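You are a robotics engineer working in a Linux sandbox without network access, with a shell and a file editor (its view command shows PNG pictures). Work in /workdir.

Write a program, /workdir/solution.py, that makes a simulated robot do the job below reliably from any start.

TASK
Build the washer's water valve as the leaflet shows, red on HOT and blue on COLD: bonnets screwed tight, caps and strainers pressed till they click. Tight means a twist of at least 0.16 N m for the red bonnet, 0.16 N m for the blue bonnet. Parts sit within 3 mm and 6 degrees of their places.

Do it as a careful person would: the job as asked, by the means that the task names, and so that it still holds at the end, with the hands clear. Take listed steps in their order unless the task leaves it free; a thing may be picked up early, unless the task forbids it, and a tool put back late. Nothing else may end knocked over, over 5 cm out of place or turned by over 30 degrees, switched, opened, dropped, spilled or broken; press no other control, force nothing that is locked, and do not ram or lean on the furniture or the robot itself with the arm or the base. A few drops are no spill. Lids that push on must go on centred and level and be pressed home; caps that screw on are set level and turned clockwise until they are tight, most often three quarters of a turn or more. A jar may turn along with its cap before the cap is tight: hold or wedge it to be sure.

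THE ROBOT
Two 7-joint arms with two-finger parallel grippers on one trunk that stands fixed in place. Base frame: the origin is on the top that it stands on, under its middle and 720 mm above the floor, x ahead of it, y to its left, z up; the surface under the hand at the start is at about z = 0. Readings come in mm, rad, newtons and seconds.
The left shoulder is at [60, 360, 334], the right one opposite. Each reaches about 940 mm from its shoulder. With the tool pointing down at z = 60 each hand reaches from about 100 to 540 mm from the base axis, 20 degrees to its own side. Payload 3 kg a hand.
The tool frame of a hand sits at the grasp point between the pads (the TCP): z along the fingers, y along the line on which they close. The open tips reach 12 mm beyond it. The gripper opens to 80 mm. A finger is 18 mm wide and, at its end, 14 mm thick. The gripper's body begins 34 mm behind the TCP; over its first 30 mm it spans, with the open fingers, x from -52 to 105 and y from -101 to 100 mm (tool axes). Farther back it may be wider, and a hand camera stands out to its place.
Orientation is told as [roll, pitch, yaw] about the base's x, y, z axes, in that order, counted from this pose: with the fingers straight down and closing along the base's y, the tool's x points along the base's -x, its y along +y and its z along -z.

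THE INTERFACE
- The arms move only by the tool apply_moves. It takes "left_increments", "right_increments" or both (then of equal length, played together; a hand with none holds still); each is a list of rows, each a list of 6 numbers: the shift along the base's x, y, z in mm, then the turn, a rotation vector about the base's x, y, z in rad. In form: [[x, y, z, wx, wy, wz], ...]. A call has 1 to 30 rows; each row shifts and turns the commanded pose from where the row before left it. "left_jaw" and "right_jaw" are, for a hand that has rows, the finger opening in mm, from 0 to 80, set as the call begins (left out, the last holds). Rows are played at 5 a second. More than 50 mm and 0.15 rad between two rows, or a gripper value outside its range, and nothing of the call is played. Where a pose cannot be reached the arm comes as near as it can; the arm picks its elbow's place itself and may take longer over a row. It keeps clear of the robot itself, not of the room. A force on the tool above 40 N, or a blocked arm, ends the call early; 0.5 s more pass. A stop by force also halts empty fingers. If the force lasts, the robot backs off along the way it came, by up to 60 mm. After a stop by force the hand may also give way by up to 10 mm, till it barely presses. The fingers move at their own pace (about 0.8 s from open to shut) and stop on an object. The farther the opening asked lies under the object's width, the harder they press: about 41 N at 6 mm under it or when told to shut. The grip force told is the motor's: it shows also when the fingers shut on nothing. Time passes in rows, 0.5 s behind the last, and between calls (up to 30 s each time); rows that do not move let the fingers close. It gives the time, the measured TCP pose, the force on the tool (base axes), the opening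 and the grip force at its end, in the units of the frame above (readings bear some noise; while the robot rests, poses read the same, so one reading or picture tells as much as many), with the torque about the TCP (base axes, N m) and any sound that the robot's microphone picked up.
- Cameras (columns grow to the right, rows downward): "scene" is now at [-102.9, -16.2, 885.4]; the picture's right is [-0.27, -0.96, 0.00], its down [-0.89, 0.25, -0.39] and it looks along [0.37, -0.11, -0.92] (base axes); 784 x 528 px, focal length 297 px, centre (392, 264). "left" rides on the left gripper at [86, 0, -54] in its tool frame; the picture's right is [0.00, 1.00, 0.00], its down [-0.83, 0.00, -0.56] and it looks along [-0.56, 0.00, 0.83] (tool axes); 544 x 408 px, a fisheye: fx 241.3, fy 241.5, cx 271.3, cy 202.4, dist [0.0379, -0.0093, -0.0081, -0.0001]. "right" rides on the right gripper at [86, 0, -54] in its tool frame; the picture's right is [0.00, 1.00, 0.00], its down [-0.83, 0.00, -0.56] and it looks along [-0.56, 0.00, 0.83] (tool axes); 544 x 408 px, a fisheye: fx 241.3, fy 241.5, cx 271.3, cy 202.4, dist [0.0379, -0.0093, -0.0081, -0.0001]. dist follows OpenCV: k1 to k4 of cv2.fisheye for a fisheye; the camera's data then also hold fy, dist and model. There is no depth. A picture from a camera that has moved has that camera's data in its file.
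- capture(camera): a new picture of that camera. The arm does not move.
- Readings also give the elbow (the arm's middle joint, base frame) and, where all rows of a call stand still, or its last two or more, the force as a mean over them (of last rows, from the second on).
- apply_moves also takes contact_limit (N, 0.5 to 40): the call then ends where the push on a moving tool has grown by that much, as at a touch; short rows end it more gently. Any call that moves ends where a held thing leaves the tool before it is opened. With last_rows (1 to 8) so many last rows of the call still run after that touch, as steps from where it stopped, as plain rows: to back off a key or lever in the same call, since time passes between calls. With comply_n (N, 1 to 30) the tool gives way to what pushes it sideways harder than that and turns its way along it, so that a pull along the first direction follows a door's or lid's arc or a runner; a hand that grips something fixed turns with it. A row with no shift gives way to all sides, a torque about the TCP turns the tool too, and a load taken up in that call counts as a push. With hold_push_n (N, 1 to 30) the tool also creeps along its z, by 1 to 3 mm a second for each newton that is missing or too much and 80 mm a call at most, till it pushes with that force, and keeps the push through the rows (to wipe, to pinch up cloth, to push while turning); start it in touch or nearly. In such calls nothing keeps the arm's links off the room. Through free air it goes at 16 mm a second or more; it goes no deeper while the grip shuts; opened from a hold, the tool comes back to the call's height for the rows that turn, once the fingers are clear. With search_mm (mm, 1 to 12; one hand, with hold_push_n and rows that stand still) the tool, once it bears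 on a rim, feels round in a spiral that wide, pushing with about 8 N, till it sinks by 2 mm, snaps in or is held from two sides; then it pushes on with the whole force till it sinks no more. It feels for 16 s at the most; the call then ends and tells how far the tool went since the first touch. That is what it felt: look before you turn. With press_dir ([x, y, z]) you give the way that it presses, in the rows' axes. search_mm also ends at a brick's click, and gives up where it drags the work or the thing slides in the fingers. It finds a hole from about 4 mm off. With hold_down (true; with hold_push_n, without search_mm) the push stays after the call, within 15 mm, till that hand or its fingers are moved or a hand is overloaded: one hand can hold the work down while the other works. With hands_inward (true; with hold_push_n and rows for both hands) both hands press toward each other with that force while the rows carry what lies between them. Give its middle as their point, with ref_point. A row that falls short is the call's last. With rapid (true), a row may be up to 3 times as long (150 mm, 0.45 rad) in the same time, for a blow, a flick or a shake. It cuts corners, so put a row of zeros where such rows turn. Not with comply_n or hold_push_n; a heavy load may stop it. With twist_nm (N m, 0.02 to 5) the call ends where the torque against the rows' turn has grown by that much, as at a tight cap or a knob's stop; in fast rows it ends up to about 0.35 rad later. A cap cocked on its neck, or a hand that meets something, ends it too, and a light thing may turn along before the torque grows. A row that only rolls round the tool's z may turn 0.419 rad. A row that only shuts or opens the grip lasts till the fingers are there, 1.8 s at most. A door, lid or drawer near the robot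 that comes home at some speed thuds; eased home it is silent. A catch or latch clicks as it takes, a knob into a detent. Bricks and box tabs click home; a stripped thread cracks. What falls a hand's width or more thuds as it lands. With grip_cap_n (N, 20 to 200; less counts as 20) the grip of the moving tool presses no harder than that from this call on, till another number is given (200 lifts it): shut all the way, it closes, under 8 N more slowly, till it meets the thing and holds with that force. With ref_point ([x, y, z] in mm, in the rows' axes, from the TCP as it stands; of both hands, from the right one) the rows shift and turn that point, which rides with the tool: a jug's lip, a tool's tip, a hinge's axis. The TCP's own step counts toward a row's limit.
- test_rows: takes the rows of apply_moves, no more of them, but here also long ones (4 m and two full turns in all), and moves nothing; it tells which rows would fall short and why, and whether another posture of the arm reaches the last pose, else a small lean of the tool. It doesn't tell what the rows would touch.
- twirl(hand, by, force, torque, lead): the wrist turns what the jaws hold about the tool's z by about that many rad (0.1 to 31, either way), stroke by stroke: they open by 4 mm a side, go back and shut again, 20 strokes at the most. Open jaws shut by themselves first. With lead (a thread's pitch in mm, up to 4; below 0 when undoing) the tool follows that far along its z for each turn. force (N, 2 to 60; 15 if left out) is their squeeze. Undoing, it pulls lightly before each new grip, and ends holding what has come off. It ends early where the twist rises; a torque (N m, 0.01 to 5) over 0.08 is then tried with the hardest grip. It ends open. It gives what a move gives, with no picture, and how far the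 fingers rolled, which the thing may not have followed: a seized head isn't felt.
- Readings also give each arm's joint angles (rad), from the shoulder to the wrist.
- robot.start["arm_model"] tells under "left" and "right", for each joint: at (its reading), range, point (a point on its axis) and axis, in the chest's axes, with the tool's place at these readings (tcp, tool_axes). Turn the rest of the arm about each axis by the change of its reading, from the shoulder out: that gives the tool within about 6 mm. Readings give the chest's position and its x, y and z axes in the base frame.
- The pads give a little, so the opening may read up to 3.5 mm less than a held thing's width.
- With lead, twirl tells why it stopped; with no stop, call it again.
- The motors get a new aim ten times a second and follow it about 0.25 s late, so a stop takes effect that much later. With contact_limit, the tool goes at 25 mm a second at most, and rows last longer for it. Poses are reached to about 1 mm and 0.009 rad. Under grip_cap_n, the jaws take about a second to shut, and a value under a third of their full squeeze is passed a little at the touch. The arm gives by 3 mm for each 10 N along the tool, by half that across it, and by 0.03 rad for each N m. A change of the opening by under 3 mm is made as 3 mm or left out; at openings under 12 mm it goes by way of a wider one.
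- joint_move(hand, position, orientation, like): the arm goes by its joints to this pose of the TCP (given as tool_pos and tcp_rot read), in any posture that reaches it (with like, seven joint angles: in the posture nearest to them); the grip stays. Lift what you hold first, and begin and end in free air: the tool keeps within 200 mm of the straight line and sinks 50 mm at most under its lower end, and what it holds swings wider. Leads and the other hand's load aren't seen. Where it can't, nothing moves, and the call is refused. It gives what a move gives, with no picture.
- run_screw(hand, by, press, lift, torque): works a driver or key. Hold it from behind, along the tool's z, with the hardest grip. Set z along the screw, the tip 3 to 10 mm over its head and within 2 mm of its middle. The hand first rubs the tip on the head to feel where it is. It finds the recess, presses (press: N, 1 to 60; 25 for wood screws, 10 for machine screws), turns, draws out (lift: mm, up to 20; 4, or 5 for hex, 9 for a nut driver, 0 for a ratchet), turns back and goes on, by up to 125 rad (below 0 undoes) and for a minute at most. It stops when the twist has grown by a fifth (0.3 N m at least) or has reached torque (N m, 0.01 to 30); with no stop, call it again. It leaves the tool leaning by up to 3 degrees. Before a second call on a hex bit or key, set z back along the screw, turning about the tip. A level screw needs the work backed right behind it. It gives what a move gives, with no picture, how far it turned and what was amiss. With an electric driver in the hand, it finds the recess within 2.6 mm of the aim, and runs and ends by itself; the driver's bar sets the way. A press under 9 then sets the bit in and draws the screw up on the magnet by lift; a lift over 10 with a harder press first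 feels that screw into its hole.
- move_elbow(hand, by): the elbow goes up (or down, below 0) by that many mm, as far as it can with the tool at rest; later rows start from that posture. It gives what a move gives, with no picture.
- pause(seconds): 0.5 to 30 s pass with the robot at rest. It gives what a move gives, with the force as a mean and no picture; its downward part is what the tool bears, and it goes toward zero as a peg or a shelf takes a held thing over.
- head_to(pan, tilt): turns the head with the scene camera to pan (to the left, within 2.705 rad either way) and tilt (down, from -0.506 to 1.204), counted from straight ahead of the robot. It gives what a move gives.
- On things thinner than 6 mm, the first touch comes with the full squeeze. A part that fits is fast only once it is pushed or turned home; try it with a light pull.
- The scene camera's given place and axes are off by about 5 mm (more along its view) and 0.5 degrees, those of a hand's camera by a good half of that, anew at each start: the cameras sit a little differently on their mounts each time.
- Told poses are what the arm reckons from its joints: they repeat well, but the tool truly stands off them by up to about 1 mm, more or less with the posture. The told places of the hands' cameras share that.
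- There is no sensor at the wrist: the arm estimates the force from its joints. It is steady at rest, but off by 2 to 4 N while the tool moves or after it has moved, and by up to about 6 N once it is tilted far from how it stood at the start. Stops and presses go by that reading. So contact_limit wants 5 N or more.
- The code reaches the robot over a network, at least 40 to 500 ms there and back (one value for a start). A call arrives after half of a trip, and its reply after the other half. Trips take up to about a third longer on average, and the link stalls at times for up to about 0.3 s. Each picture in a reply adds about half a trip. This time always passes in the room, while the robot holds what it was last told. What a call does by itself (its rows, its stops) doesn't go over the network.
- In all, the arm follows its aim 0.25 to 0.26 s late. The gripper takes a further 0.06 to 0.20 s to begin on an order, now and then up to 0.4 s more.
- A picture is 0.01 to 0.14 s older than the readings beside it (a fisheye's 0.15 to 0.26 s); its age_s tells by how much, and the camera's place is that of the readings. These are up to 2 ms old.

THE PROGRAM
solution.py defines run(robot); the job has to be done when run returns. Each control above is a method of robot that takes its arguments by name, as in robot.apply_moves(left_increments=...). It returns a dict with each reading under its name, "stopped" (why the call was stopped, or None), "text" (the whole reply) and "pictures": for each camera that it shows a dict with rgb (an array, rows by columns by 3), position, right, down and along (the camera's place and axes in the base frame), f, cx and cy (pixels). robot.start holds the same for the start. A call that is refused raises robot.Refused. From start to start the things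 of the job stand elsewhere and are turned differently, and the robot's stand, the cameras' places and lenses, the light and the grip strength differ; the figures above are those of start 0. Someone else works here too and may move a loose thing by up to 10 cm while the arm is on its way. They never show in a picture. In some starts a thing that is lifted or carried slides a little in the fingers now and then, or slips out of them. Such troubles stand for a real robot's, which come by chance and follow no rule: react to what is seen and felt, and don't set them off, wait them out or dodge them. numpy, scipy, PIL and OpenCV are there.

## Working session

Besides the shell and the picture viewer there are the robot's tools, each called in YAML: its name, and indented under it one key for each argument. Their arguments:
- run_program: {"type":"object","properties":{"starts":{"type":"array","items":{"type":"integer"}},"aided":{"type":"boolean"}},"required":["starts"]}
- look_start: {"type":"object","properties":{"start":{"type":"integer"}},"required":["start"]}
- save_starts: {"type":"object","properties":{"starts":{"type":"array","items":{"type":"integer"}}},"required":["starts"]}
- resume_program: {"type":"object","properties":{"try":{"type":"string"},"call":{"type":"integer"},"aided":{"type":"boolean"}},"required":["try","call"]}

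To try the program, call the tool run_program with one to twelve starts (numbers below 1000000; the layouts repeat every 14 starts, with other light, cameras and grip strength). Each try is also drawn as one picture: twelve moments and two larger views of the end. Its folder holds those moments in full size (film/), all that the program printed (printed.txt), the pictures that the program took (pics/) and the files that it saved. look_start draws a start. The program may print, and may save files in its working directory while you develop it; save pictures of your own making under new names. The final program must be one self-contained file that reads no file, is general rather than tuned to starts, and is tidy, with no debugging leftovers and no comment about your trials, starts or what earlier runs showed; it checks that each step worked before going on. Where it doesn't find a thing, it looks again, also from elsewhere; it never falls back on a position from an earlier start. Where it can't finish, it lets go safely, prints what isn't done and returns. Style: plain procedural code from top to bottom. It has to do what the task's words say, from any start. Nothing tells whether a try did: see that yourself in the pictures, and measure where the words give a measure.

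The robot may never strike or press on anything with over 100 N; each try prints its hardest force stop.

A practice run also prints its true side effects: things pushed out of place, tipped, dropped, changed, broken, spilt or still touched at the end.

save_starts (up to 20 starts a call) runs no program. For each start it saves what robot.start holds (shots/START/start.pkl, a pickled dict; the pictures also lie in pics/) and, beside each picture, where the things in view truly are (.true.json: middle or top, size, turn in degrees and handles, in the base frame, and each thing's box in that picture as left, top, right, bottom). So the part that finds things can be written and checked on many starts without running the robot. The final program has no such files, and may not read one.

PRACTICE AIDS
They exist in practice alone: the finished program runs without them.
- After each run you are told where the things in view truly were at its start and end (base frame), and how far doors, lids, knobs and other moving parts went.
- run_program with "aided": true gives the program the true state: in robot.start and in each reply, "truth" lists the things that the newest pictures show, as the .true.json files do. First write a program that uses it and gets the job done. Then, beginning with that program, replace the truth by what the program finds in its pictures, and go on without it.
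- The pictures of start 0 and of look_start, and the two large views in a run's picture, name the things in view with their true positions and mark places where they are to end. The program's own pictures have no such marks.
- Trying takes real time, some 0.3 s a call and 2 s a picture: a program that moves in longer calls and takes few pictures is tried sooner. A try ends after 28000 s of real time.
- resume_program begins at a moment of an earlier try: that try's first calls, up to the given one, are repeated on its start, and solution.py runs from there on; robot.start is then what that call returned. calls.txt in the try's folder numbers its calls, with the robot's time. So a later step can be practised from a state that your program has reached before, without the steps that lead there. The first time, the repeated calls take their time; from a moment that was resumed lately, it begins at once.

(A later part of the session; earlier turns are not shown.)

run_program:
  starts: [840,841,842,843,844,845,846,847,848,849,852,853]

```text
start 840: the program ran to its end; ended at 1182 s after 444 calls; force stops 0; side effects: none; picture: runs/023_start840/film.png
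truly, at the start (base frame, mm): black diaphragm middle [291.0, 64.0, 9.0], turned 116.0 degrees; steel plunger middle [439.0, -285.0, 32.0], turned -71.0 degrees; solenoid coil middle [64.0, 111.0, 17.0], turned 143.0 degrees; black diaphragm middle [557.0, -402.0, 9.0], turned 101.0 degrees; steel plunger middle [457.0, -338.0, 32.0], turned -71.0 degrees; solenoid coil middle [500.0, -190.0, 17.0], turned 43.0 degrees; red bonnet middle [433.0, -474.0, 16.0], turned 176.0 degrees; red coil cap middle [-51.0, -156.0, 13.0], turned -168.0 degrees; inlet strainer middle [409.0, -188.0, 14.0], turned 11.0 degrees; blue bonnet middle [404.0, -53.0, 16.0], turned 71.0 degrees; blue coil cap middle [282.0, -372.0, 13.0], turned -149.0 degrees; inlet strainer middle [542.0, -455.0, 14.0], turned -135.0 degrees; leaflet middle [568.0, 10.0, 133.0], turned -49.0 degrees; plunger holder middle [448.0, -312.0, 11.0], turned -71.0 degrees
truly, at the end (base frame, mm): solenoid coil middle [329.0, -223.0, 75.0], turned -46.0 degrees; solenoid coil middle [272.0, -167.0, 75.0], turned -46.0 degrees; red bonnet middle [267.0, -171.0, 72.0], turned -55.0 degrees; red coil cap middle [267.0, -171.0, 106.0], turned -168.0 degrees; inlet strainer middle [228.0, -211.0, 42.0], turned 70.0 degrees; blue bonnet middle [324.0, -228.0, 72.0], turned 7.0 degrees; blue coil cap middle [324.0, -228.0, 106.0], turned -118.0 degrees; inlet strainer middle [284.0, -267.0, 42.0], turned 150.0 degrees; leaflet middle [568.0, 10.0, 133.0], turned -49.0 degrees
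the blue bonnet slipped out of the fingers; trying again
The valve is built.

start 841: the program ran to its end; ended at 988 s after 442 calls; force stops 0; side effects: none; picture: runs/023_start841/film.png
truly, at the start (base frame, mm): black diaphragm middle [400.0, -85.0, 9.0], turned -67.0 degrees; steel plunger middle [368.0, -361.0, 32.0], turned -43.0 degrees; solenoid coil middle [251.0, -370.0, 17.0], turned -74.0 degrees; black diaphragm middle [565.0, -236.0, 9.0], turned -162.0 degrees; steel plunger middle [409.0, -399.0, 32.0], turned -43.0 degrees; solenoid coil middle [529.0, -351.0, 17.0], turned 140.0 degrees; red bonnet middle [342.0, -487.0, 16.0], turned 177.0 degrees; red coil cap middle [114.0, -128.0, 13.0], turned -97.0 degrees; inlet strainer middle [145.0, 0.0, 14.0], turned 170.0 degrees; blue bonnet middle [124.0, -231.0, 16.0], turned 153.0 degrees; blue coil cap middle [625.0, -398.0, 13.0], turned -140.0 degrees; inlet strainer middle [602.0, -468.0, 14.0], turned 118.0 degrees; leaflet middle [543.0, 15.0, 133.0], turned -49.0 degrees; plunger holder middle [389.0, -380.0, 11.0], turned -43.0 degrees
truly, at the end (base frame, mm): solenoid coil middle [272.0, -167.0, 75.0], turned -45.0 degrees; solenoid coil middle [328.0, -223.0, 75.0], turned -45.0 degrees; red bonnet middle [267.0, -171.0, 72.0], turned -51.0 degrees; red coil cap middle [267.0, -171.0, 106.0], turned -97.0 degrees; inlet strainer middle [228.0, -211.0, 42.0], turned -134.0 degrees; blue bonnet middle [324.0, -228.0, 72.0], turned -39.0 degrees; blue coil cap middle [324.0, -228.0, 106.0], turned -125.0 degrees; inlet strainer middle [284.0, -267.0, 42.0], turned 44.0 degrees; leaflet middle [543.0, 15.0, 133.0], turned -49.0 degrees
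The valve is built.

start 842: the program ran to its end; ended at 958 s after 423 calls; force stops 0; side effects: none; picture: runs/023_start842/film.png
truly, at the start (base frame, mm): black diaphragm middle [334.0, 119.0, 9.0], turned -174.0 degrees; steel plunger middle [158.0, 123.0, 32.0], turned -151.0 degrees; solenoid coil middle [543.0, 276.0, 17.0], turned -162.0 degrees; black diaphragm middle [58.0, -131.0, 9.0], turned -154.0 degrees; solenoid coil middle [205.0, 384.0, 17.0], turned -105.0 degrees; red bonnet middle [260.0, -11.0, 16.0], turned 98.0 degrees; red coil cap middle [623.0, 438.0, 13.0], turned -123.0 degrees; inlet strainer middle [485.0, 402.0, 14.0], turned -129.0 degrees; blue bonnet middle [373.0, 351.0, 16.0], turned 176.0 degrees; blue coil cap middle [155.0, -58.0, 13.0], turned 15.0 degrees; inlet strainer middle [328.0, 18.0, 14.0], turned -25.0 degrees; leaflet middle [600.0, 59.0, 133.0], turned -140.0 degrees
truly, at the end (base frame, mm): solenoid coil middle [272.0, 167.0, 75.0], turned -134.0 degrees; solenoid coil middle [329.0, 223.0, 75.0], turned -135.0 degrees; red bonnet middle [324.0, 228.0, 72.0], turned 36.0 degrees; red coil cap middle [324.0, 228.0, 106.0], turned -123.0 degrees; inlet strainer middle [228.0, 211.0, 42.0], turned -23.0 degrees; blue bonnet middle [267.0, 171.0, 72.0], turned -39.0 degrees; blue coil cap middle [267.0, 171.0, 106.0], turned -14.0 degrees; inlet strainer middle [284.0, 267.0, 42.0], turned 127.0 degrees
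The valve is built.

start 843: the program ran to its end; ended at 1177 s after 554 calls; force stops 0; side effects: none; picture: runs/023_start843/film.png
truly, at the start (base frame, mm): black diaphragm middle [295.0, 10.0, 9.0], turned 167.0 degrees; steel plunger middle [462.0, -249.0, 32.0], turned -12.0 degrees; solenoid coil middle [183.0, 0.0, 17.0], turned 175.0 degrees; black diaphragm middle [350.0, -365.0, 9.0], turned -18.0 degrees; steel plunger middle [517.0, -260.0, 32.0], turned -12.0 degrees; solenoid coil middle [635.0, -428.0, 17.0], turned 180.0 degrees; red bonnet middle [531.0, -519.0, 16.0], turned -38.0 degrees; red coil cap middle [155.0, -138.0, 13.0], turned -91.0 degrees; inlet strainer middle [141.0, -265.0, 14.0], turned 69.0 degrees; blue bonnet middle [45.0, -162.0, 16.0], turned -149.0 degrees; blue coil cap middle [269.0, -552.0, 13.0], turned 74.0 degrees; inlet strainer middle [422.0, -311.0, 14.0], turned -113.0 degrees; leaflet middle [603.0, -57.0, 133.0], turned -32.0 degrees; plunger holder middle [490.0, -254.0, 11.0], turned -12.0 degrees
truly, at the end (base frame, mm): solenoid coil middle [271.0, -166.0, 75.0], turned -45.0 degrees; solenoid coil middle [328.0, -223.0, 75.0], turned -45.0 degrees; red bonnet middle [267.0, -171.0, 72.0], turned 9.0 degrees; red coil cap middle [267.0, -171.0, 106.0], turned -77.0 degrees; inlet strainer middle [284.0, -267.0, 42.0], turned 69.0 degrees; blue bonnet middle [324.0, -228.0, 72.0], turned -94.0 degrees; blue coil cap middle [324.0, -228.0, 106.0], turned -16.0 degrees; inlet strainer middle [228.0, -211.0, 42.0], turned 173.0 degrees
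the fingers do not feel the diaphragm where it was seen; trying again
The valve is built.

start 844: the program ran to its end; ended at 1397 s after 651 calls; force stops 5, the hardest at 40 N; side effects: none; picture: runs/023_start844/film.png
truly, at the start (base frame, mm): black diaphragm middle [100.0, -44.0, 9.0], turned -173.0 degrees; steel plunger middle [450.0, -331.0, 32.0], turned -9.0 degrees; solenoid coil middle [253.0, 52.0, 17.0], turned 0.0 degrees; black diaphragm middle [603.0, -425.0, 9.0], turned 23.0 degrees; steel plunger middle [505.0, -339.0, 32.0], turned -9.0 degrees; solenoid coil middle [430.0, -103.0, 17.0], turned -144.0 degrees; red bonnet middle [261.0, -521.0, 16.0], turned -90.0 degrees; red coil cap middle [302.0, -98.0, 13.0], turned 52.0 degrees; inlet strainer middle [179.0, -316.0, 14.0], turned 141.0 degrees; blue bonnet middle [141.0, 112.0, 16.0], turned 38.0 degrees; blue coil cap middle [442.0, -496.0, 13.0], turned -151.0 degrees; inlet strainer middle [230.0, -369.0, 14.0], turned 85.0 degrees; leaflet middle [552.0, 8.0, 133.0], turned -40.0 degrees; plunger holder middle [478.0, -335.0, 11.0], turned -9.0 degrees
truly, at the end (base frame, mm): solenoid coil middle [329.0, -224.0, 75.0], turned -45.0 degrees; solenoid coil middle [273.0, -167.0, 75.0], turned -47.0 degrees; red bonnet middle [267.0, -171.0, 72.0], turned -151.0 degrees; red coil cap middle [267.0, -171.0, 106.0], turned 52.0 degrees; inlet strainer middle [228.0, -211.0, 42.0], turned 157.0 degrees; blue bonnet middle [324.0, -228.0, 72.0], turned 147.0 degrees; blue coil cap middle [324.0, -228.0, 106.0], turned -136.0 degrees; inlet strainer middle [284.0, -267.0, 42.0], turned -91.0 degrees; leaflet middle [552.0, 8.0, 133.0], turned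 -40.0 degrees
the red bonnet slipped out of the fingers; trying again
there is no place to set the blue bonnet down; trying again
there is no place to set the blue bonnet down; trying again
there is no place to set the blue bonnet down; trying again
there is no place to set the blue bonnet down; trying again
the hand has no room to fit the blue bonnet as it holds it; trying again
the strainer slipped out of the fingers; trying again
The valve is built.

start 845: the program ran to its end; ended at 957 s after 391 calls; force stops 0; side effects: none; picture: runs/023_start845/film.png
truly, at the start (base frame, mm): black diaphragm middle [169.0, 48.0, 9.0], turned -45.0 degrees; steel plunger middle [409.0, -302.0, 32.0], turned -39.0 degrees; solenoid coil middle [247.0, -38.0, 17.0], turned 111.0 degrees; black diaphragm middle [665.0, -274.0, 9.0], turned 87.0 degrees; steel plunger middle [452.0, -338.0, 32.0], turned -39.0 degrees; solenoid coil middle [421.0, -178.0, 17.0], turned 107.0 degrees; red bonnet middle [431.0, -497.0, 16.0], turned -67.0 degrees; red coil cap middle [333.0, -115.0, 13.0], turned -164.0 degrees; inlet strainer middle [95.0, -45.0, 14.0], turned 121.0 degrees; blue bonnet middle [238.0, 100.0, 16.0], turned 33.0 degrees; blue coil cap middle [373.0, -363.0, 13.0], turned -84.0 degrees; inlet strainer middle [514.0, -326.0, 14.0], turned 44.0 degrees; leaflet middle [558.0, 2.0, 133.0], turned -29.0 degrees; plunger holder middle [430.0, -320.0, 11.0], turned -39.0 degrees
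truly, at the end (base frame, mm): solenoid coil middle [272.0, -167.0, 75.0], turned -44.0 degrees; solenoid coil middle [329.0, -224.0, 75.0], turned -45.0 degrees; red bonnet middle [267.0, -171.0, 72.0], turned -46.0 degrees; red coil cap middle [267.0, -171.0, 106.0], turned -180.0 degrees; inlet strainer middle [284.0, -267.0, 42.0], turned 46.0 degrees; blue bonnet middle [324.0, -228.0, 72.0], turned -107.0 degrees; blue coil cap middle [324.0, -228.0, 106.0], turned -84.0 degrees; inlet strainer middle [228.0, -211.0, 42.0], turned -91.0 degrees; leaflet middle [558.0, 2.0, 133.0], turned -29.0 degrees
The valve is built.

start 846: the program ran to its end; ended at 1033 s after 450 calls; force stops 0; side effects: none; picture: runs/023_start846/film.png
truly, at the start (base frame, mm): black diaphragm middle [451.0, 266.0, 9.0], turned -8.0 degrees; solenoid coil middle [516.0, 402.0, 17.0], turned -87.0 degrees; black diaphragm middle [395.0, 98.0, 9.0], turned 113.0 degrees; solenoid coil middle [374.0, 340.0, 17.0], turned 98.0 degrees; red bonnet middle [73.0, 218.0, 16.0], turned 76.0 degrees; red coil cap middle [390.0, 418.0, 13.0], turned 3.0 degrees; inlet strainer middle [218.0, 262.0, 14.0], turned 173.0 degrees; blue bonnet middle [634.0, 345.0, 16.0], turned -19.0 degrees; blue coil cap middle [-93.0, 175.0, 13.0], turned 71.0 degrees; inlet strainer middle [50.0, -75.0, 14.0], turned -106.0 degrees; leaflet middle [568.0, -8.0, 133.0], turned -144.0 degrees
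truly, at the end (base frame, mm): steel plunger middle [324.0, 228.0, 87.0], turned -164.0 degrees; solenoid coil middle [272.0, 166.0, 75.0], turned -136.0 degrees; solenoid coil middle [329.0, 224.0, 75.0], turned -134.0 degrees; red bonnet middle [324.0, 228.0, 72.0], turned 66.0 degrees; red coil cap middle [324.0, 228.0, 106.0], turned 2.0 degrees; inlet strainer middle [284.0, 267.0, 42.0], turned 158.0 degrees; blue bonnet middle [267.0, 171.0, 72.0], turned 32.0 degrees; blue coil cap middle [267.0, 171.0, 106.0], turned 41.0 degrees; inlet strainer middle [228.0, 211.0, 42.0], turned -121.0 degrees; leaflet middle [568.0, -8.0, 133.0], turned -144.0 degrees
The valve is built.

start 847: the program ran to its end; ended at 880 s after 373 calls; force stops 0; side effects: none; picture: runs/023_start847/film.png
truly, at the start (base frame, mm): black diaphragm middle [96.0, -107.0, 9.0], turned 16.0 degrees; steel plunger middle [395.0, -381.0, 32.0], turned -63.0 degrees; solenoid coil middle [140.0, 137.0, 17.0], turned 110.0 degrees; black diaphragm middle [478.0, -342.0, 9.0], turned 119.0 degrees; steel plunger middle [420.0, -431.0, 32.0], turned -63.0 degrees; solenoid coil middle [353.0, -97.0, 17.0], turned 162.0 degrees; red bonnet middle [653.0, -357.0, 16.0], turned -75.0 degrees; red coil cap middle [176.0, -264.0, 13.0], turned 41.0 degrees; inlet strainer middle [274.0, -87.0, 14.0], turned -132.0 degrees; blue bonnet middle [244.0, -29.0, 16.0], turned -103.0 degrees; blue coil cap middle [120.0, -191.0, 13.0], turned 29.0 degrees; inlet strainer middle [308.0, -323.0, 14.0], turned 55.0 degrees; leaflet middle [499.0, 28.0, 133.0], turned -43.0 degrees; plunger holder middle [407.0, -406.0, 11.0], turned -63.0 degrees
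truly, at the end (base frame, mm): solenoid coil middle [329.0, -224.0, 75.0], turned -46.0 degrees; solenoid coil middle [272.0, -166.0, 75.0], turned -44.0 degrees; red bonnet middle [267.0, -171.0, 72.0], turned -38.0 degrees; red coil cap middle [267.0, -171.0, 106.0], turned 71.0 degrees; inlet strainer middle [228.0, -211.0, 42.0], turned 126.0 degrees; blue bonnet middle [324.0, -228.0, 72.0], turned -47.0 degrees; blue coil cap middle [324.0, -228.0, 106.0], turned 28.0 degrees; inlet strainer middle [284.0, -267.0, 42.0], turned 86.0 degrees; leaflet middle [499.0, 28.0, 133.0], turned -43.0 degrees
the strainer does not go in; trying again
The valve is built.

start 848: the program ran to its end; ended at 883 s after 394 calls; force stops 0; side effects: none; picture: runs/023_start848/film.png
truly, at the start (base frame, mm): black diaphragm middle [243.0, -9.0, 9.0], turned 79.0 degrees; steel plunger middle [420.0, -182.0, 32.0], turned -37.0 degrees; solenoid coil middle [153.0, 106.0, 17.0], turned -163.0 degrees; black diaphragm middle [337.0, -101.0, 9.0], turned 15.0 degrees; steel plunger middle [465.0, -216.0, 32.0], turned -37.0 degrees; solenoid coil middle [293.0, -401.0, 17.0], turned 91.0 degrees; red bonnet middle [585.0, -424.0, 16.0], turned -2.0 degrees; red coil cap middle [290.0, -61.0, 13.0], turned 66.0 degrees; inlet strainer middle [107.0, 43.0, 14.0], turned 60.0 degrees; blue bonnet middle [140.0, -82.0, 16.0], turned 71.0 degrees; blue coil cap middle [558.0, -227.0, 13.0], turned -96.0 degrees; inlet strainer middle [668.0, -292.0, 14.0], turned 3.0 degrees; leaflet middle [577.0, -17.0, 133.0], turned -47.0 degrees; plunger holder middle [442.0, -199.0, 11.0], turned -37.0 degrees
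truly, at the end (base frame, mm): solenoid coil middle [329.0, -223.0, 75.0], turned -45.0 degrees; solenoid coil middle [272.0, -166.0, 75.0], turned -45.0 degrees; red bonnet middle [267.0, -171.0, 72.0], turned -44.0 degrees; red coil cap middle [267.0, -171.0, 106.0], turned 49.0 degrees; inlet strainer middle [228.0, -211.0, 42.0], turned -74.0 degrees; blue bonnet middle [324.0, -228.0, 72.0], turned -14.0 degrees; blue coil cap middle [324.0, -228.0, 106.0], turned -110.0 degrees; inlet strainer middle [284.0, -267.0, 42.0], turned -58.0 degrees
The valve is built.

start 849: the program ran to its end; ended at 1147 s after 477 calls; force stops 0; side effects: none; picture: runs/023_start849/film.png
truly, at the start (base frame, mm): black diaphragm middle [605.0, 310.0, 9.0], turned -116.0 degrees; steel plunger middle [246.0, 9.0, 32.0], turned -149.0 degrees; solenoid coil middle [207.0, 286.0, 17.0], turned -61.0 degrees; black diaphragm middle [28.0, -114.0, 9.0], turned 79.0 degrees; steel plunger middle [199.0, -20.0, 32.0], turned -149.0 degrees; solenoid coil middle [426.0, 286.0, 17.0], turned 118.0 degrees; red bonnet middle [351.0, 80.0, 16.0], turned 171.0 degrees; red coil cap middle [379.0, 353.0, 13.0], turned -146.0 degrees; inlet strainer middle [353.0, 440.0, 14.0], turned -152.0 degrees; blue bonnet middle [501.0, 252.0, 16.0], turned 89.0 degrees; blue coil cap middle [415.0, 159.0, 13.0], turned 154.0 degrees; inlet strainer middle [338.0, -99.0, 14.0], turned 175.0 degrees; leaflet middle [572.0, 41.0, 133.0], turned -143.0 degrees
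truly, at the end (base frame, mm): solenoid coil middle [272.0, 166.0, 75.0], turned -136.0 degrees; solenoid coil middle [329.0, 224.0, 75.0], turned -131.0 degrees; red bonnet middle [324.0, 228.0, 72.0], turned 18.0 degrees; red coil cap middle [324.0, 228.0, 106.0], turned -146.0 degrees; inlet strainer middle [284.0, 267.0, 42.0], turned -76.0 degrees; blue bonnet middle [267.0, 171.0, 72.0], turned 79.0 degrees; blue coil cap middle [267.0, 171.0, 106.0], turned 155.0 degrees; inlet strainer middle [228.0, 211.0, 42.0], turned -85.0 degrees; plunger holder middle [222.0, -6.0, 11.0], turned -149.0 degrees
the coil slipped out of the fingers; trying again
the coil does not sit right; trying again
The valve is built.

start 852: the program ran to its end; ended at 1038 s after 412 calls; force stops 0; side effects: none; picture: runs/023_start852/film.png
truly, at the start (base frame, mm): black diaphragm middle [395.0, 37.0, 9.0], turned -114.0 degrees; steel plunger middle [233.0, -312.0, 32.0], turned -77.0 degrees; solenoid coil middle [157.0, -9.0, 17.0], turned -21.0 degrees; black diaphragm middle [452.0, -470.0, 9.0], turned 64.0 degrees; steel plunger middle [246.0, -366.0, 32.0], turned -77.0 degrees; solenoid coil middle [405.0, -397.0, 17.0], turned 3.0 degrees; red bonnet middle [247.0, -512.0, 16.0], turned -123.0 degrees; red coil cap middle [351.0, -199.0, 13.0], turned 110.0 degrees; inlet strainer middle [367.0, 198.0, 14.0], turned -136.0 degrees; blue bonnet middle [177.0, 145.0, 16.0], turned -66.0 degrees; blue coil cap middle [129.0, -226.0, 13.0], turned 161.0 degrees; inlet strainer middle [99.0, -157.0, 14.0], turned -60.0 degrees; leaflet middle [561.0, -112.0, 133.0], turned -96.0 degrees; plunger holder middle [240.0, -339.0, 11.0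], turned -77.0 degrees
truly, at the end (base frame, mm): solenoid coil middle [275.0, -110.0, 75.0], turned -91.0 degrees; solenoid coil middle [275.0, -190.0, 75.0], turned -92.0 degrees; red bonnet middle [268.0, -110.0, 72.0], turned -9.0 degrees; red coil cap middle [268.0, -110.0, 106.0], turned 124.0 degrees; inlet strainer middle [212.0, -190.0, 42.0], turned -107.0 degrees; blue bonnet middle [268.0, -190.0, 72.0], turned 37.0 degrees; blue coil cap middle [268.0, -190.0, 106.0], turned 176.0 degrees; inlet strainer middle [212.0, -110.0, 42.0], turned -150.0 degrees
the fingers do not feel the diaphragm where it was seen; trying again
The valve is built.

start 853: the program ran to its end; ended at 874 s after 402 calls; force stops 0; side effects: none; picture: runs/023_start853/film.png
truly, at the start (base frame, mm): black diaphragm middle [192.0, -110.0, 9.0], turned -18.0 degrees; steel plunger middle [314.0, -373.0, 32.0], turned -29.0 degrees; solenoid coil middle [199.0, -328.0, 17.0], turned -125.0 degrees; black diaphragm middle [425.0, -129.0, 9.0], turned 147.0 degrees; steel plunger middle [363.0, -401.0, 32.0], turned -29.0 degrees; solenoid coil middle [292.0, -28.0, 17.0], turned -113.0 degrees; red bonnet middle [425.0, -278.0, 16.0], turned -156.0 degrees; red coil cap middle [381.0, -81.0, 13.0], turned 85.0 degrees; inlet strainer middle [97.0, 22.0, 14.0], turned 160.0 degrees; blue bonnet middle [196.0, 60.0, 16.0], turned 62.0 degrees; blue coil cap middle [400.0, -183.0, 13.0], turned -129.0 degrees; inlet strainer middle [493.0, -418.0, 14.0], turned 140.0 degrees; leaflet middle [558.0, -43.0, 133.0], turned -39.0 degrees; plunger holder middle [339.0, -387.0, 11.0], turned -29.0 degrees
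truly, at the end (base frame, mm): solenoid coil middle [272.0, -166.0, 75.0], turned -45.0 degrees; solenoid coil middle [328.0, -223.0, 75.0], turned -45.0 degrees; red bonnet middle [267.0, -171.0, 72.0], turned 31.0 degrees; red coil cap middle [267.0, -171.0, 106.0], turned 71.0 degrees; inlet strainer middle [284.0, -267.0, 42.0], turned 69.0 degrees; blue bonnet middle [324.0, -228.0, 72.0], turned 79.0 degrees; blue coil cap middle [324.0, -228.0, 106.0], turned -130.0 degrees; inlet strainer middle [228.0, -211.0, 42.0], turned 37.0 degrees
The valve is built.
```

```bash
cd /workdir; cut -c1-260 runs/023_start844/log.txt | grep -v '    valve' | sed -n '14,140p'
```

```text
[ 66  160s]     fit diaphragm moved [-0.7 -0.   0.1] [ 0. -0. -0.] share 0.82 no truth est yaw -0 tilt 0
[ 66  160s]     fit diaphragm moved [-0.   0.9  0.1] [0. 0. 0.] share 0.84 no truth est yaw 0 tilt 0
[ 71  172s]   picked w 6.3
[ 71  172s]   fit_part left  0
[ 75  175s]     fit diaphragm moved [-1.  -1.  -0.5] [ 0.1 -0.9  0. ] share 0.91 no truth est yaw 0 tilt 1
[ 77  179s]     lower [-0.4  0.2  0.5]
[ 83  186s]     on site [0. 0. 3.] no truth
[ 83  186s] install diaphragm blue
[ 83  186s]   pick diaphragm right [ 601.  -425.1   21.7] lean -0.00 tilt 0.00
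[ 94  206s]     fit diaphragm moved [-0.1 -0.9  0.1] [ 0.  0. -0.] share 0.79 no truth est yaw -0 tilt 0
[ 94  206s]     fit diaphragm moved [0.1 0.6 0.1] [0. 0. 0.] share 0.78 no truth est yaw 0 tilt 0
[ 99  219s]   picked w 6.3
[ 99  219s]   fit_part right (helper) 0
[100  222s] REFUSED joint_move it found no way there; nothing moved [-0.16, 0.26, 0.7, 2.5, 2.49, -0.39, -0.97]
[105  228s]     fit diaphragm moved [-0.3 -0.7 -1.1] [ 0. -0. -0.] share 0.93 no truth est yaw -15 tilt 0
[107  232s]     lower [ 0.6 -0.1  0.6]
[113  239s]     on site [0. 0. 3.] no truth
[113  239s] install red bonnet red
[113  239s]   pick red bonnet right [ 283.  -523.4   17.5] lean 0.70 tilt 1.87
[117  250s]     fit red bonnet moved [ 0.8 -0.1  0. ] [-0.  -0.   0.7] share 0.90 no truth est yaw -89 tilt 107
[117  250s]     fit red bonnet moved [-0.3 -0.3  0. ] [-0.  -0.   0.5] share 0.88 no truth est yaw -89 tilt 107
[117  250s]   NOT AS PLANNED w 79.5
[117  250s]   pick red bonnet right [ 261.3 -534.    17.5] lean 0.70 tilt 1.87
[120  258s]     fit red bonnet moved [-0.3 -0.6  0. ] [-0.  -0.   1.5] share 0.80 no truth est yaw -89 tilt 107
[120  258s]     fit red bonnet moved [-0.3  0.2  0. ] [-0.  -0.   0.9] share 0.85 no truth est yaw -88 tilt 107
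[125  270s]   picked w 14.9
[125  270s]   put right 0.37
[125  270s] REFUSED joint_move it found no way there; nothing moved [-0.92, 0.08, 0.64, 2.58, 0.17, 1.22, -2.82]
[130  281s]     fit red bonnet moved [-0.   0.1 -0.1] [ 0.  -0.9 -0. ] share 0.88 no truth est yaw 150 tilt 20
[132  286s]     lower [-0.2 -0.1  1.5]
[137  292s]   was put [ 339.2 -379.5  123.7] cpu 6s
[137  292s]   pick red bonnet left [ 348.1 -391.5   43.9] lean -0.25 tilt 0.00
[146  310s]     fit red bonnet moved [-0.2  0.1  0.1] [ 0. -0. -0.] share 0.79 no truth est yaw -0 tilt 0
[146  310s]     fit red bonnet moved [-0.8 -0.6  0.1] [ 0. -0. -0.] share 0.82 no truth est yaw -0 tilt 0
[151  321s]      apply_moves {} [ 347.4 -390.4  119.7] F [1.7, 0.5, -0.5] w 0.0 stopped in row 6 (left hand): the held thing left the tool {"left joints allow a turn about the tool's z of": [3.84, -2.094]}
[151  321s] PRINT the red bonnet slipped out of the fingers; trying again
[151  321s] RECOVER
[157  330s]     on site None no truth
[157  330s]   pick red bonnet left [ 273.2 -350.4   14.5] lean -0.00 tilt 1.87
[162  341s]     fit red bonnet moved [ 0.3 -0.2  0.1] [ 0.   0.  -0.2] share 0.83 no truth est yaw 150 tilt 107
[162  341s]     fit red bonnet moved [ 0.6 -0.2  0.1] [ 0.   0.  -0.2] share 0.85 no truth est yaw 150 tilt 107
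[162  341s]     fit red bonnet moved [ 0.6 -0.2  0.1] [ 0.   0.  -0.1] share 0.87 no truth est yaw 150 tilt 107
[162  341s]     fit red bonnet moved [ 0.3  0.2 -0. ] [ 0.  0. -0.] share 0.49 no truth est yaw -0 tilt 0
[162  341s]     fit red bonnet moved [ 0.5 -0.3  0.1] [ 0.   0.  -1.1] share 0.87 no truth est yaw 152 tilt 107
[167  355s]   picked w 14.9
[167  355s]   put left 1.87
[170  358s]     fit red bonnet moved [-0.1  0.4 -0.8] [0.  0.3 0. ] share 0.61 no truth est yaw 154 tilt 108
[172  364s]     lower [ 0.4 -0.4  0.4]
[177  370s]   was put [ 352.3 -349.7   90.3] cpu 5s
[177  370s]   pick red bonnet left [ 353.2 -351.    17.1] lean -0.40 tilt 1.87
[182  384s]     fit red bonnet moved [-1.3 -0.2  0. ] [ 0.   0.  -0.1] share 0.80 no truth est yaw 153 tilt 107
[182  384s]     fit red bonnet moved [-0.4 -0.4  0. ] [ 0.   0.  -0.1] share 0.82 no truth est yaw 153 tilt 107
[182  384s]     fit red bonnet moved [-0.3 -0.1  0. ] [ 0.   0.  -0.1] share 0.81 no truth est yaw 153 tilt 107
[182  384s]     fit red bonnet moved [-0.2 -0.4  0. ] [ 0. -0. -0.] share 0.01 no truth est yaw -0 tilt 0
[182  384s]     fit red bonnet moved [-0.4 -0.4  0. ] [ 0.   0.  -0.1] share 0.82 no truth est yaw 153 tilt 107
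[187  397s]   picked w 14.9
[187  397s]   put left 0.37
[191  405s]     fit red bonnet moved [-0.2 -0.3 -1.6] [ 0.  -0.7  0. ] share 0.52 no truth est yaw 30 tilt 22
[193  411s]     lower [-0.1 -0.5  0.8]
[198  418s]   was put [ 481.5 -189.5  123.6] cpu 6s
[198  418s]   pick red bonnet left [ 481.1 -190.    42. ] lean -0.00 tilt 0.00
[202  423s]     fit red bonnet moved [0.3 0.  0. ] [-0. -0.  0.] share 0.89 no truth est yaw 0 tilt 0
[202  423s]     fit red bonnet moved [0.6 0.3 0. ] [-0. -0.  0.] share 0.86 no truth est yaw 0 tilt 0
[202  423s]     fit red bonnet moved [0.6 0.3 0. ] [-0. -0.  0.] share 0.86 no truth est yaw 0 tilt 0
[202  423s]     fit red bonnet moved [ 1.6 -1.4 -0.1] [ 0.  -0.  -5.3] share 0.53 no truth est yaw -133 tilt 107
[202  423s]     fit red bonnet moved [0.6 0.3 0. ] [-0. -0.  0.] share 0.86 no truth est yaw 0 tilt 0
[207  436s]   picked w 15.2
[207  436s]   fit_part left  1
[211  440s]     fit red bonnet moved [-0.5 -0.5 -0.6] [0.  0.1 0. ] share 0.81 no truth est yaw 15 tilt 0
[213  444s]     lower [ 0.3 -0.1  7.4]
[214  484s]      twirl {'by': 12, 'force': 30, 'torque': 0.22, 'lead': 2.0} [ 266.9 -170.7   87. ] F [-0.9, 1.5, -0.2] w 25.1 None {'fingers rolled': 12.008, 'strokes': 5}
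[215  517s]      twirl {'by': 12, 'force': 30, 'torque': 0.22, 'lead': 2.0} [ 266.8 -170.6   84.3] F [0.9, 0.9, -2.0] w 25.4 the twist at the wrist rose to the torque asked for {'fingers rolled': 5.969, 'strokes': 4}
[218  521s] install blue bonnet blue
[218  521s]   pick blue bonnet left [149.3 120.   14.5] lean -0.00 tilt 1.87
[223  536s]     fit blue bonnet moved [0.1 0.7 0.1] [ 0.  -0.  -1.2] share 0.78 no truth est yaw 36 tilt 107
[223  536s]     fit blue bonnet moved [0.5 0.8 0.1] [-0.  0. -1.] share 0.78 no truth est yaw 36 tilt 107
[228  547s]   picked w 14.5
[228  547s]   put left 1.87
[229  554s] REFUSED joint_move it found no way there; nothing moved [0.75, 0.22, 0.55, 2.64, 1.14, 0.01, 0.54]
[235  562s]     fit blue bonnet moved [-0.2  0.3  0.4] [ 0.  -0.4  0. ] share 0.26 no truth est yaw 12 tilt 107
[236  565s]      apply_moves {} [212.8 -53.7  65.6] F [-0.6, 0.4, -0.5] w 14.5 nd): the force on the tool passed its limit at 40 N (the readings are from after the stop) {"left joints allow a turn about the tool's z of": [5.934, -1.396], 'stops so far': '1, th
[237  566s]     lower [-0.3  0.1 50.8]
[241  571s]     fit blue bonnet moved [ 0.1 -0.4  9.2] [ 0.   0.1 -0. ] share 0.19 no truth est yaw 26 tilt 107
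[242  573s]      apply_moves {} [166.  -98.4  65.2] F [0.2, 0.3, 1.4] w 14.5 nd): the force on the tool passed its limit at 40 N (the readings are from after the stop) {"left joints allow a turn about the tool's z of": [6.283, -0.873], 'stops so far': '2, the 
[243  574s]     lower [ 0.5 -0.2 41.3]
[247  580s]     fit blue bonnet moved [-0.9  0.3 -0.2] [-0.  -0.9 -0. ] share 0.23 no truth est yaw -78 tilt 106
[248  584s]      apply_moves {} [ 156.9 -118.5   59.7] F [1.6, 0.3, 1.4] w 14.5 nd): the force on the tool passed its limit at 40 N (the readings are from after the stop) {"left joints allow a turn about the tool's z of": [4.363, -2.618], 'stops so far': '3, t
[249  585s]     lower [ 0.3 -3.5 36.6]
[253  589s]     fit blue bonnet moved [-0.6  0.4 -1.6] [-0.   0.4  0. ] share 0.22 no truth est yaw -93 tilt 108
[254  592s]      apply_moves {} [177.1 -90.7  58.2] F [-0.4, 0.3, -2.4] w 14.9 nd): the force on the tool passed its limit at 40 N (the readings are from after the stop) {"left joints allow a turn about the tool's z of": [4.014, -2.967], 'stops so far': '4, th
[255  594s]     lower [ 0.8  0.  35.5]
[259  600s]     fit blue bonnet moved [-0.4 -0.2 -0.9] [ 0.   0.2 -0. ] share 0.16 no truth est yaw 177 tilt 107
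[260  602s]      apply_moves {} [166.6 -79.3  55.9] F [0.0, 3.0, 5.0] w 14.9 nd): the force on the tool passed its limit at 40 N (the readings are from after the stop) {"left joints allow a turn about the tool's z of": [2.618, -4.538], 'stops so far': '5, the 
[261  604s]     lower [-0.9 -0.2 34.8]
[262  605s] PRINT there is no place to set the blue bonnet down; trying again
[262  605s] RECOVER
[262  605s]   fit_part left  1
[262  605s]   put left 1.87
[265  609s]     fit blue bonnet moved [-0.6 -0.2  2.2] [ 0.  -0.8 -0. ] share 0.20 no truth est yaw 112 tilt 106
[267  616s]     lower [ 1.3 -2.9 25.2]
[271  621s]     fit blue bonnet moved [-0.1  0.2  1. ] [-0.   0.2  0. ] share 0.06 no truth est yaw 82 tilt 107
[273  626s]     lower [ 0.7 -0.6 23. ]
[277  631s]     fit blue bonnet moved [-0.   0.  -0.2] [0.  0.1 0. ] share 0.03 no truth est yaw 112 tilt 107
[279  638s]     lower [ 0.2 -0.6 21.6]
[283  648s]     fit blue bonnet moved [ 0.1 -0.4 -0.3] [ 0.   0.2 -0. ] share 0.05 no truth est yaw -23 tilt 107
[285  652s]     lower [ 0.5 -1.4 20.7]
[289  657s]     fit blue bonnet moved [ 0.  -0.1  1.1] [-0.   0.3 -0. ] share 0.08 no truth est yaw -8 tilt 107
[291  661s]     lower [ 0.4 -1.2 19.1]
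[292  663s] PRINT there is no place to set the blue bonnet down; trying again
[292  663s] RECOVER
[292  663s]   fit_part left  2
[292  663s]   put left 1.87
[295  668s]     fit blue bonnet moved [-0.  0. -0.] [-0. -0.  0.] share 0.00 no truth est yaw -128 tilt 107
[297  672s]     lower [ 0.4 -0.7 17.9]
[301  676s]     fit blue bonnet moved [-0.   0.  -0.2] [0.  0.1 0. ] share 0.08 no truth est yaw -113 tilt 107
[303  681s]     lower [ 0.4 -0.8 17.2]
[307  687s]     fit blue bonnet moved [-0.  -0.  -0.2] [ 0.   0.1 -0. ] share 0.02 no truth est yaw -173 tilt 107
[309  692s]     lower [ 0.4 -0.6 17.1]
[313  697s]     fit blue bonnet moved [-0.  -0.1  0.3] [ 0.  -0.1 -0. ] share 0.03 no truth est yaw 142 tilt 107
[315  705s]     lower [ 0.8 -0.4 16.3]
[319  710s]     fit blue bonnet moved [ 0. -0.  0.] [-0. -0. -0.] share 0.00 no truth est yaw 112 tilt 107
[321  718s]     lower [ 0.  -0.5 15.8]
[322  720s] PRINT there is no place to set the blue bonnet down; trying again
[322  720s] RECOVER
[322  720s]   fit_part left  3
[322  720s]   put left 1.87
[325  727s]     fit blue bonnet moved [-0.1  0.2  3.3] [-0.  -0.2  0. ] share 0.11 no truth est yaw -38 tilt 107
```

```bash
cd /workdir && for s in 843 852; do echo == $s; cut -c1-240 runs/023_start$s/log.txt | grep -B8 -A14 'do not feel'; done; echo == 847;  cut -c1-330 runs/023_start847/log.txt | grep -B16 -A22 'does not go in'; echo == 849; cut -c1-240 runs/023_start849/log.txt | sed -n '/install coil red/,/install strainer red/p'
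```

```text
== 843
[ 40   79s] REFUSED joint_move it found no way there; nothing moved [-1.39, 0.63, 1.93, 2.92, -1.2, 0.88, 0.07]
[ 54  109s] calibrate 5 [-2.7  2.1 -2.3] [ 295.2 -200.3    0. ] -45.17 0.90
[ 72  146s] calibrate 4 [-0.1 -0.4 -2.4] [ 294.9 -200.5    0. ] -45.36 0.88
[ 72  146s] survey 86s [('red bonnet', [517.0, -510.0], 16), ('coil', [627.0, -419.0], 16), ('strainer', [138.0, -265.0], 3), ('blue cap', [267.0, -553.0], 28), ('holder', [489.0, -257.0], 7), ('plunger', [462.0, -251.0], 6), ('plunger', [5
[ 72  146s] install diaphragm red
[ 72  146s]   pick diaphragm left [ 349.6 -366.9   21.7] lean -0.00 tilt 0.00
[ 77  182s]     fit diaphragm moved [-0.2  0.6  0.1] [ 0. -0. -0.] share 0.89 no truth est yaw -0 tilt 0
[ 77  182s]     fit diaphragm moved [ 0.6 -0.3  0.1] [ 0. -0.  0.] share 0.87 no truth est yaw 0 tilt 0
[ 82  196s] PRINT the fingers do not feel the diaphragm where it was seen; trying again
[ 82  196s] RECOVER
[ 91  216s]     on site None no truth
[ 91  216s]   pick diaphragm left [ 298.9 -353.8   21.7] lean -0.00 tilt 0.00
[ 97  225s]     fit diaphragm moved [-0.1  0.4  0.1] [ 0. -0. -0.] share 0.81 no truth est yaw -0 tilt 0
[ 97  225s]     fit diaphragm moved [ 0.4 -0.6  0.1] [ 0. -0.  0.] share 0.82 no truth est yaw 0 tilt 0
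[102  239s]   picked w 6.3
[102  239s]   fit_part left  1
[107  246s]     fit diaphragm moved [-0.5  0.5 -0. ] [-0.  -0.5 -0. ] share 1.00 no truth est yaw 15 tilt 1
[107  246s]     valve [-0.2 -0.1 -0.2] [-0.1  0.   0. ]
[109  249s]     lower [-0.1  0.1  0.1]
[115  257s]     on site [0. 0. 3.] no truth
[115  257s] install diaphragm blue
[115  257s]   pick diaphragm left [296.   10.8  21.7] lean -0.00 tilt 0.00
[118  261s]     fit diaphragm moved [-0.  -0.2  0.1] [0. 0. 0.] share 0.73 no truth est yaw 0 tilt 0
== 852
[ 54  144s]     lower [ 0.5 -0.4  4.6]
[ 55  150s]      apply_moves {'hold_push_n': 8, 'search_mm': 4} [ 267.1 -110.1   64. ] F [2.0, 0.1, 2.0] w 6.6 stopped in row 5 (left hand): it sank and bears again, or is held from two sides {"left joints allow a turn about the tool's z of
[ 56  151s]     lower [-1.6 -0.4 -0.3]
[ 62  159s]     on site [0. 0. 3.] no truth
[ 62  159s] install diaphragm blue
[ 62  159s]   pick diaphragm right [ 450.  -466.9   21.7] lean -0.00 tilt 0.00
[ 67  172s]     fit diaphragm moved [-1.2  0.5  0.1] [ 0. -0. -0.] share 0.86 no truth est yaw -0 tilt 0
[ 67  172s]     fit diaphragm moved [-0.1 -0.5  0.1] [ 0. -0. -0.] share 0.86 no truth est yaw -0 tilt 0
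[ 72  184s] PRINT the fingers do not feel the diaphragm where it was seen; trying again
[ 72  184s] RECOVER
[ 81  202s]     on site None no truth
[ 81  202s]   pick diaphragm right [ 503.  -499.9   21.7] lean -0.00 tilt 0.00
[ 86  212s]     fit diaphragm moved [-0.8  0.6  0.1] [ 0. -0. -0.] share 0.83 no truth est yaw -0 tilt 0
[ 86  212s]     fit diaphragm moved [-0.1  0.2  0.1] [0. 0. 0.] share 0.86 no truth est yaw 0 tilt 0
[ 91  224s]   picked w 6.6
[ 91  224s]   fit_part right (helper) 1
[ 93  229s] REFUSED joint_move it found no way there; nothing moved [-0.11, -0.2, 0.96, 2.55, 2.24, -0.21, -0.71]
[ 94  231s] REFUSED joint_move it found no way there; nothing moved [-0.11, -0.2, 0.96, 2.55, 2.24, -0.21, -0.71]
[ 99  238s]     fit diaphragm moved [-1.  -0.1 -0.2] [ 0.  -0.9  0. ] share 1.00 no truth est yaw -15 tilt 1
[ 99  238s]     valve [-0.2 -0.7  0.1] [ 0.2 -0.  -0.2]
[101  242s]     lower [ 0.4 -0.1  1. ]
[107  250s]     on site [0. 0. 3.] no truth
[107  250s] install red bonnet red
== 847
[329  795s]      apply_moves {'hold_push_n': 12} [ 228.  -211.1   58.6] F [-2.0, 2.1, 11.7] w 8.9 None {"left joints allow a turn about the tool's z of": [2.967, -3.84]}
[330  798s]      apply_moves {'hold_push_n': 18} [ 227.7 -210.7   57.4] F [-3.0, 8.9, 19.8] w 9.0 None {"left joints allow a turn about the tool's z of": [2.967, -3.84], 'heard': 'snap'}
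[333  803s] install strainer blue
[333  803s]   pick strainer left [ 305.7 -323.9   30. ] lean -0.00 tilt 0.00
[337  808s]     fit strainer moved [-0.7  0.5  0. ] [-0.  0. -0.] share 0.77 no truth est yaw -0 tilt 0
[337  808s]     fit strainer moved [-0.2 -0.5  0. ] [-0.  0.  0.] share 0.79 no truth est yaw 0 tilt 0
[342  821s]   picked w 9.0
[342  821s]   fit_part left  0
[345  824s]     fit strainer moved [ 0.3 -1.1 -0.1] [ 0.1  0.1 -0. ] share 0.85 no truth est yaw 15 tilt 0
[345  824s]     valve [-0.3  0.1  0.2] [ 0.1 -0.1  0. ]
[347  828s]     lower [-0.3 -0.2  4.2]
[348  834s]      apply_moves {'hold_push_n': 8, 'search_mm': 4} [ 282.9 -268.    62.7] F [0.2, -1.6, 2.0] w 8.7 stopped in row 5 (left hand): it sank and bears again, or is held from two sides {"left joints allow a turn about the tool's z of": [3.316, -3.316], 'the left tool went since the first touch': [-1.1, 0.5, 0.6]}
[349  835s]     lower [-1.1 -0.8  4.6]
[350  841s]      apply_moves {'hold_push_n': 8, 'search_mm': 4} [ 282.8 -267.6   63. ] F [0.5, -1.1, 1.9] w 8.7 stopped in row 5 (left hand): it sank and bears again, or is held from two sides {"left joints allow a turn about the tool's z of": [3.316, -3.316], 'the left tool went since the first touch': [-0.3, 0.9, 0.6]}
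[351  842s]     lower [-1.2 -0.4  4.8]
[352  848s]      apply_moves {'hold_push_n': 8, 'search_mm': 4} [ 282.6 -267.5   63. ] F [0.5, -1.3, 3.6] w 8.7 stopped in row 5 (left hand): it sank and bears again, or is held from two sides {"left joints allow a turn about the tool's z of": [3.316, -3.316], 'the left tool went since the first touch': [-0.4, 0.8, 0.5]}
[352  848s] PRINT the strainer does not go in; trying again
[352  848s] RECOVER
[353  849s]   fit_part left  1
[357  853s]     fit strainer moved [0.1 0.6 3.4] [-0.1  0.4  0. ] share 0.85 no truth est yaw 30 tilt 0
[357  853s]     valve [ 0.1 -0.3  0.1] [ 0.1  0.  -0.2]
[359  858s]     lower [-0.4 -1.   1.6]
[360  860s]      apply_moves {'hold_push_n': 12} [ 284.1 -268.7   62.6] F [-2.3, 0.6, 11.7] w 8.7 None {"left joints allow a turn about the tool's z of": [3.665, -3.142]}
[361  862s]      apply_moves {'hold_push_n': 18} [ 283.9 -268.6   61.6] F [-4.0, 5.1, 16.9] w 8.7 None {"left joints allow a turn about the tool's z of": [3.665, -3.142], 'heard': 'snap'}
[364  867s] PRINT The valve is built.
[372  880s] end cpu 163.187342668
== 849
[219  646s] install coil red
[219  646s]   pick coil right [201.  282.2  33.9] lean -0.25 tilt 0.00
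[222  650s]     fit coil moved [-1.1 -0.5 -0. ] [-0.  -0.  -0.5] share 0.85 no truth est yaw -60 tilt 0
[222  650s]     fit coil moved [ 0.5  0.8 -0.1] [ 0.  -0.  -0.4] share 0.87 no truth est yaw -60 tilt 0
[227  663s]   picked w 35.4
[227  663s]   put right 0.00
[232  669s]     fit coil moved [-0.9  0.2 -0.4] [-0.  -0.9 -0. ] share 0.73 no truth est yaw -60 tilt 1
[234  674s]     lower [0.  0.5 0.6]
[239  681s]   was put [182.2 104.9 110. ] cpu 3s
[239  681s]   pick coil right [181.9 104.7  32. ] lean -0.00 tilt 0.00
[242  686s]     fit coil moved [-0.8  0.  -0. ] [-0.  -0.   0.2] share 0.86 no truth est yaw -60 tilt 0
[242  686s]     fit coil moved [ 0.4 -0.  -0. ] [-0.  -0.   0.3] share 0.85 no truth est yaw -60 tilt 0
[247  699s]      apply_moves {} [182.2 104.6 100.2] F [1.7, -0.2, 0.8] w 0.0 stopped in row 6 (right hand): the held thing left the tool {"right joints allow a turn about the tool's z of": [4.538, -2.618]}
[247  699s] PRINT the coil slipped out of the fingers; trying again
[247  699s] RECOVER
[254  708s]     fit coil moved [ 2.   0.1 -0. ] [-0.   0.  -7.4] share 0.33 no truth est yaw 67 tilt 0
[254  708s]     on site None no truth
[254  708s]   pick coil right [432.8 288.4  32. ] lean -0.00 tilt 0.00
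[257  715s]     fit coil moved [ 0.3  1.  -0. ] [-0.   0.   1.3] share 0.87 no truth est yaw 117 tilt 0
[257  715s]     fit coil moved [-0.3  0.4 -0.1] [-0.  0.  1.] share 0.86 no truth est yaw 117 tilt 0
[257  715s]     fit coil moved [-0.1  0.4 -0.1] [-0.   0.   0.8] share 0.87 no truth est yaw 117 tilt 0
[257  715s]     fit coil moved [-0.3  0.4 -0.1] [-0.   0.   4.7] share 0.87 no truth est yaw 117 tilt 0
[262  730s]   picked w 35.7
[262  730s]   fit_part right  1
[266  736s]     fit coil moved [-0.2  0.5 -0. ] [-0.1 -0.9  0. ] share 0.77 no truth est yaw -135 tilt 1
[266  736s]     valve [-0.3  0.4 -0.3] [-0.1 -0.  -0.1]
[268  744s]     lower [0.2 0.  1.5]
[274  752s]     fit coil moved [-0.9 -0.4 -0.3] [0.  0.  3.6] share 0.80 no truth est yaw -132 tilt 0
[274  752s]     on site [ 0.3  0.9 -0.3] no truth
[274  752s] PRINT the coil does not sit right; trying again
[274  752s] RECOVER
[280  762s]     fit coil moved [-0.9 -0.5 -0.5] [0.  0.  2.5] share 0.85 no truth est yaw -133 tilt 0
[280  762s]     on site [ 0.2  1.  -0.5] no truth
[286  774s]   fit_part right  2
[289  777s]     fit coil moved [-1.1 -0.1 -0.8] [ 0.  -1.3 -0. ] share 0.70 no truth est yaw -135 tilt 1
[289  777s]     valve [-0.   0.7 -0.1] [-0. -0. -0.]
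[291  785s]     lower [-0.4  0.3  0.5]
[297  793s]     fit coil moved [-0.9 -0.3  0. ] [-0.   0.   2.2] share 0.82 no truth est yaw -133 tilt 0
[297  793s]     on site [0.4 0.9 0. ] no truth
[297  793s] install coil blue
[297  793s]   pick coil right [174.6  43.8  24. ] lean -0.00 tilt 1.57
[302  801s]     fit coil moved [-0.9  0.9 -0.1] [-0.  -0.  -1.5] share 0.70 no truth est yaw -118 tilt 90
[302  801s]     fit coil moved [-0.2  1.1 -0.1] [ 0.  -0.  -1.5] share 0.70 no truth est yaw -118 tilt 90
[302  801s]     fit coil moved [-0.3  0.9 -0.1] [ 0.  -0.  -1.5] share 0.74 no truth est yaw -118 tilt 90
[302  801s]     fit coil moved [-0.2  1.1 -0.1] [ 0.  -0.  -1.5] share 0.70 no truth est yaw -118 tilt 90
[307  814s]   picked w 33.9
[307  814s]   put right 1.57
[310  817s]     fit coil moved [-0.4  0.2  0.2] [-0.1  0.1  0. ] share 0.66 no truth est yaw -117 tilt 90
[312  822s]     lower [-0.3  0.3 -0.4]
[317  829s]   was put [152.8  85.8 100. ] cpu 3s
[317  829s]   pick coil right [152.1  63.9  26.6] lean -0.40 tilt 1.57
[322  842s]     fit coil moved [0.2 1.3 0. ] [-0.   0.  -0.6] share 0.94 no truth est yaw -117 tilt 90
[322  842s]     fit coil moved [0.  1.3 0. ] [-0.   0.  -0.5] share 0.93 no truth est yaw -116 tilt 90
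[322  842s]     fit coil moved [ 1.1  0.8 -0. ] [-0.   0.  -0.4] share 0.90 no truth est yaw -116 tilt 90
[322  842s]     fit coil moved [-1.1  0.6 -0. ] [-0.   0.  -0.9] share 0.28 no truth est yaw 157 tilt 0
[322  842s]     fit coil moved [ 0.2  1.2 -0. ] [-0.   0.  -0.5] share 0.90 no truth est yaw -116 tilt 90
[327  856s]   picked w 35.1
[327  856s]   put right 0.07
[333  868s]     fit coil moved [-0.  -0.1 -0.7] [-0.1  2.4  0. ] share 0.96 no truth est yaw 137 tilt 2
[335  873s]     lower [-0.   0.5  0.3]
[340  880s]   was put [ 95.7 104.2 113.8] cpu 7s
[340  880s]   pick coil right [ 91.  106.5  32. ] lean -0.00 tilt 0.00
[344  888s]     fit coil moved [ 0.4  1.4 -0. ] [0.  0.  1.8] share 0.88 no truth est yaw 141 tilt 0
[344  888s]     fit coil moved [-0.2  0.9 -0. ] [0. 0. 2.] share 0.90 no truth est yaw 141 tilt 0
[344  888s]     fit coil moved [-0.1  0.7 -0.1] [0.  0.  1.8] share 0.88 no truth est yaw 141 tilt 0
[344  888s]     fit coil moved [-0.2  0.9 -0. ] [0. 0. 2.] share 0.90 no truth est yaw 141 tilt 0
[349  902s]   picked w 35.7
[349  902s]   fit_part right  0
[353  908s]     fit coil moved [-0.2  0.1 -0.4] [ 0.1 -0.7 -0. ] share 0.79 no truth est yaw -135 tilt 1
[353  908s]     valve [-0.2  0.1 -0.2] [-0.  -0.1  0.1]
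[355  916s]     lower [0.3 0.6 0.9]
[361  924s]     fit coil moved [-0.5  0.6  0.1] [ 0.  -0.   2.8] share 0.79 no truth est yaw -132 tilt 0
[361  924s]     on site [ 0.8 -0.   0.1] no truth
[361  924s] install red cap red
[361  924s]   pick red cap right [379.3 353.7  22. ] lean -0.00 tilt 0.00
[364  930s]     fit red cap moved [ 0.6 -1.   0.1] [-0. -0.  0.] share 0.91 no truth est yaw 0 tilt 0
[364  930s]     fit red cap moved [ 0.8 -0.5  0.1] [-0. -0. -0.] share 0.94 no truth est yaw -0 tilt 0
[369  941s]   picked w 25.2
[369  941s]   fit_part right  0
[375  949s]     fit red cap moved [-0.5  0.  -0.2] [ 0.  -0.3 -0. ] share 0.97 no truth est yaw -0 tilt 0
[375  949s]     valve [-0.5 -0.   0. ] [-0.  -0.   0.1]
[377  954s]     lower [0.1 0.7 0.9]
[378  957s]      apply_moves {'hold_push_n': 12} [323.6 227.4 114.8] F [-3.5, -4.7, 12.9] w 25.2 None {"right joints allow a turn about the tool's z of": [3.491, -3.142], 'heard': 'snap'}
[381  962s] install blue cap blue
[381  962s]   pick blue cap right [414.8 157.6  22. ] lean -0.00 tilt 0.00
[384  965s]     fit blue cap moved [0.1 0.5 0.1] [-0. -0. -0.] share 0.87 no truth est yaw -0 tilt 0
[384  965s]     fit blue cap moved [-0.1  0.6  0.1] [-0. -0.  0.] share 0.89 no truth est yaw 0 tilt 0
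[389  977s]   picked w 24.9
[389  977s]   fit_part right  0
[392  980s]     fit blue cap moved [-0.3 -0.1 -0.4] [ 0.  0. -0.] share 0.84 no truth est yaw 0 tilt 0
[392  980s]     valve [-0.2  0.1 -0.1] [-0.1 -0.  -0. ]
[394  985s]     lower [0.4 0.5 1.6]
[395  987s]      apply_moves {'hold_push_n': 12} [266.9 170.9 114.7] F [-1.4, -7.0, 11.7] w 24.9 None {"right joints allow a turn about the tool's z of": [2.967, -3.84], 'heard': 'snap'}
[398  993s] install strainer red
```

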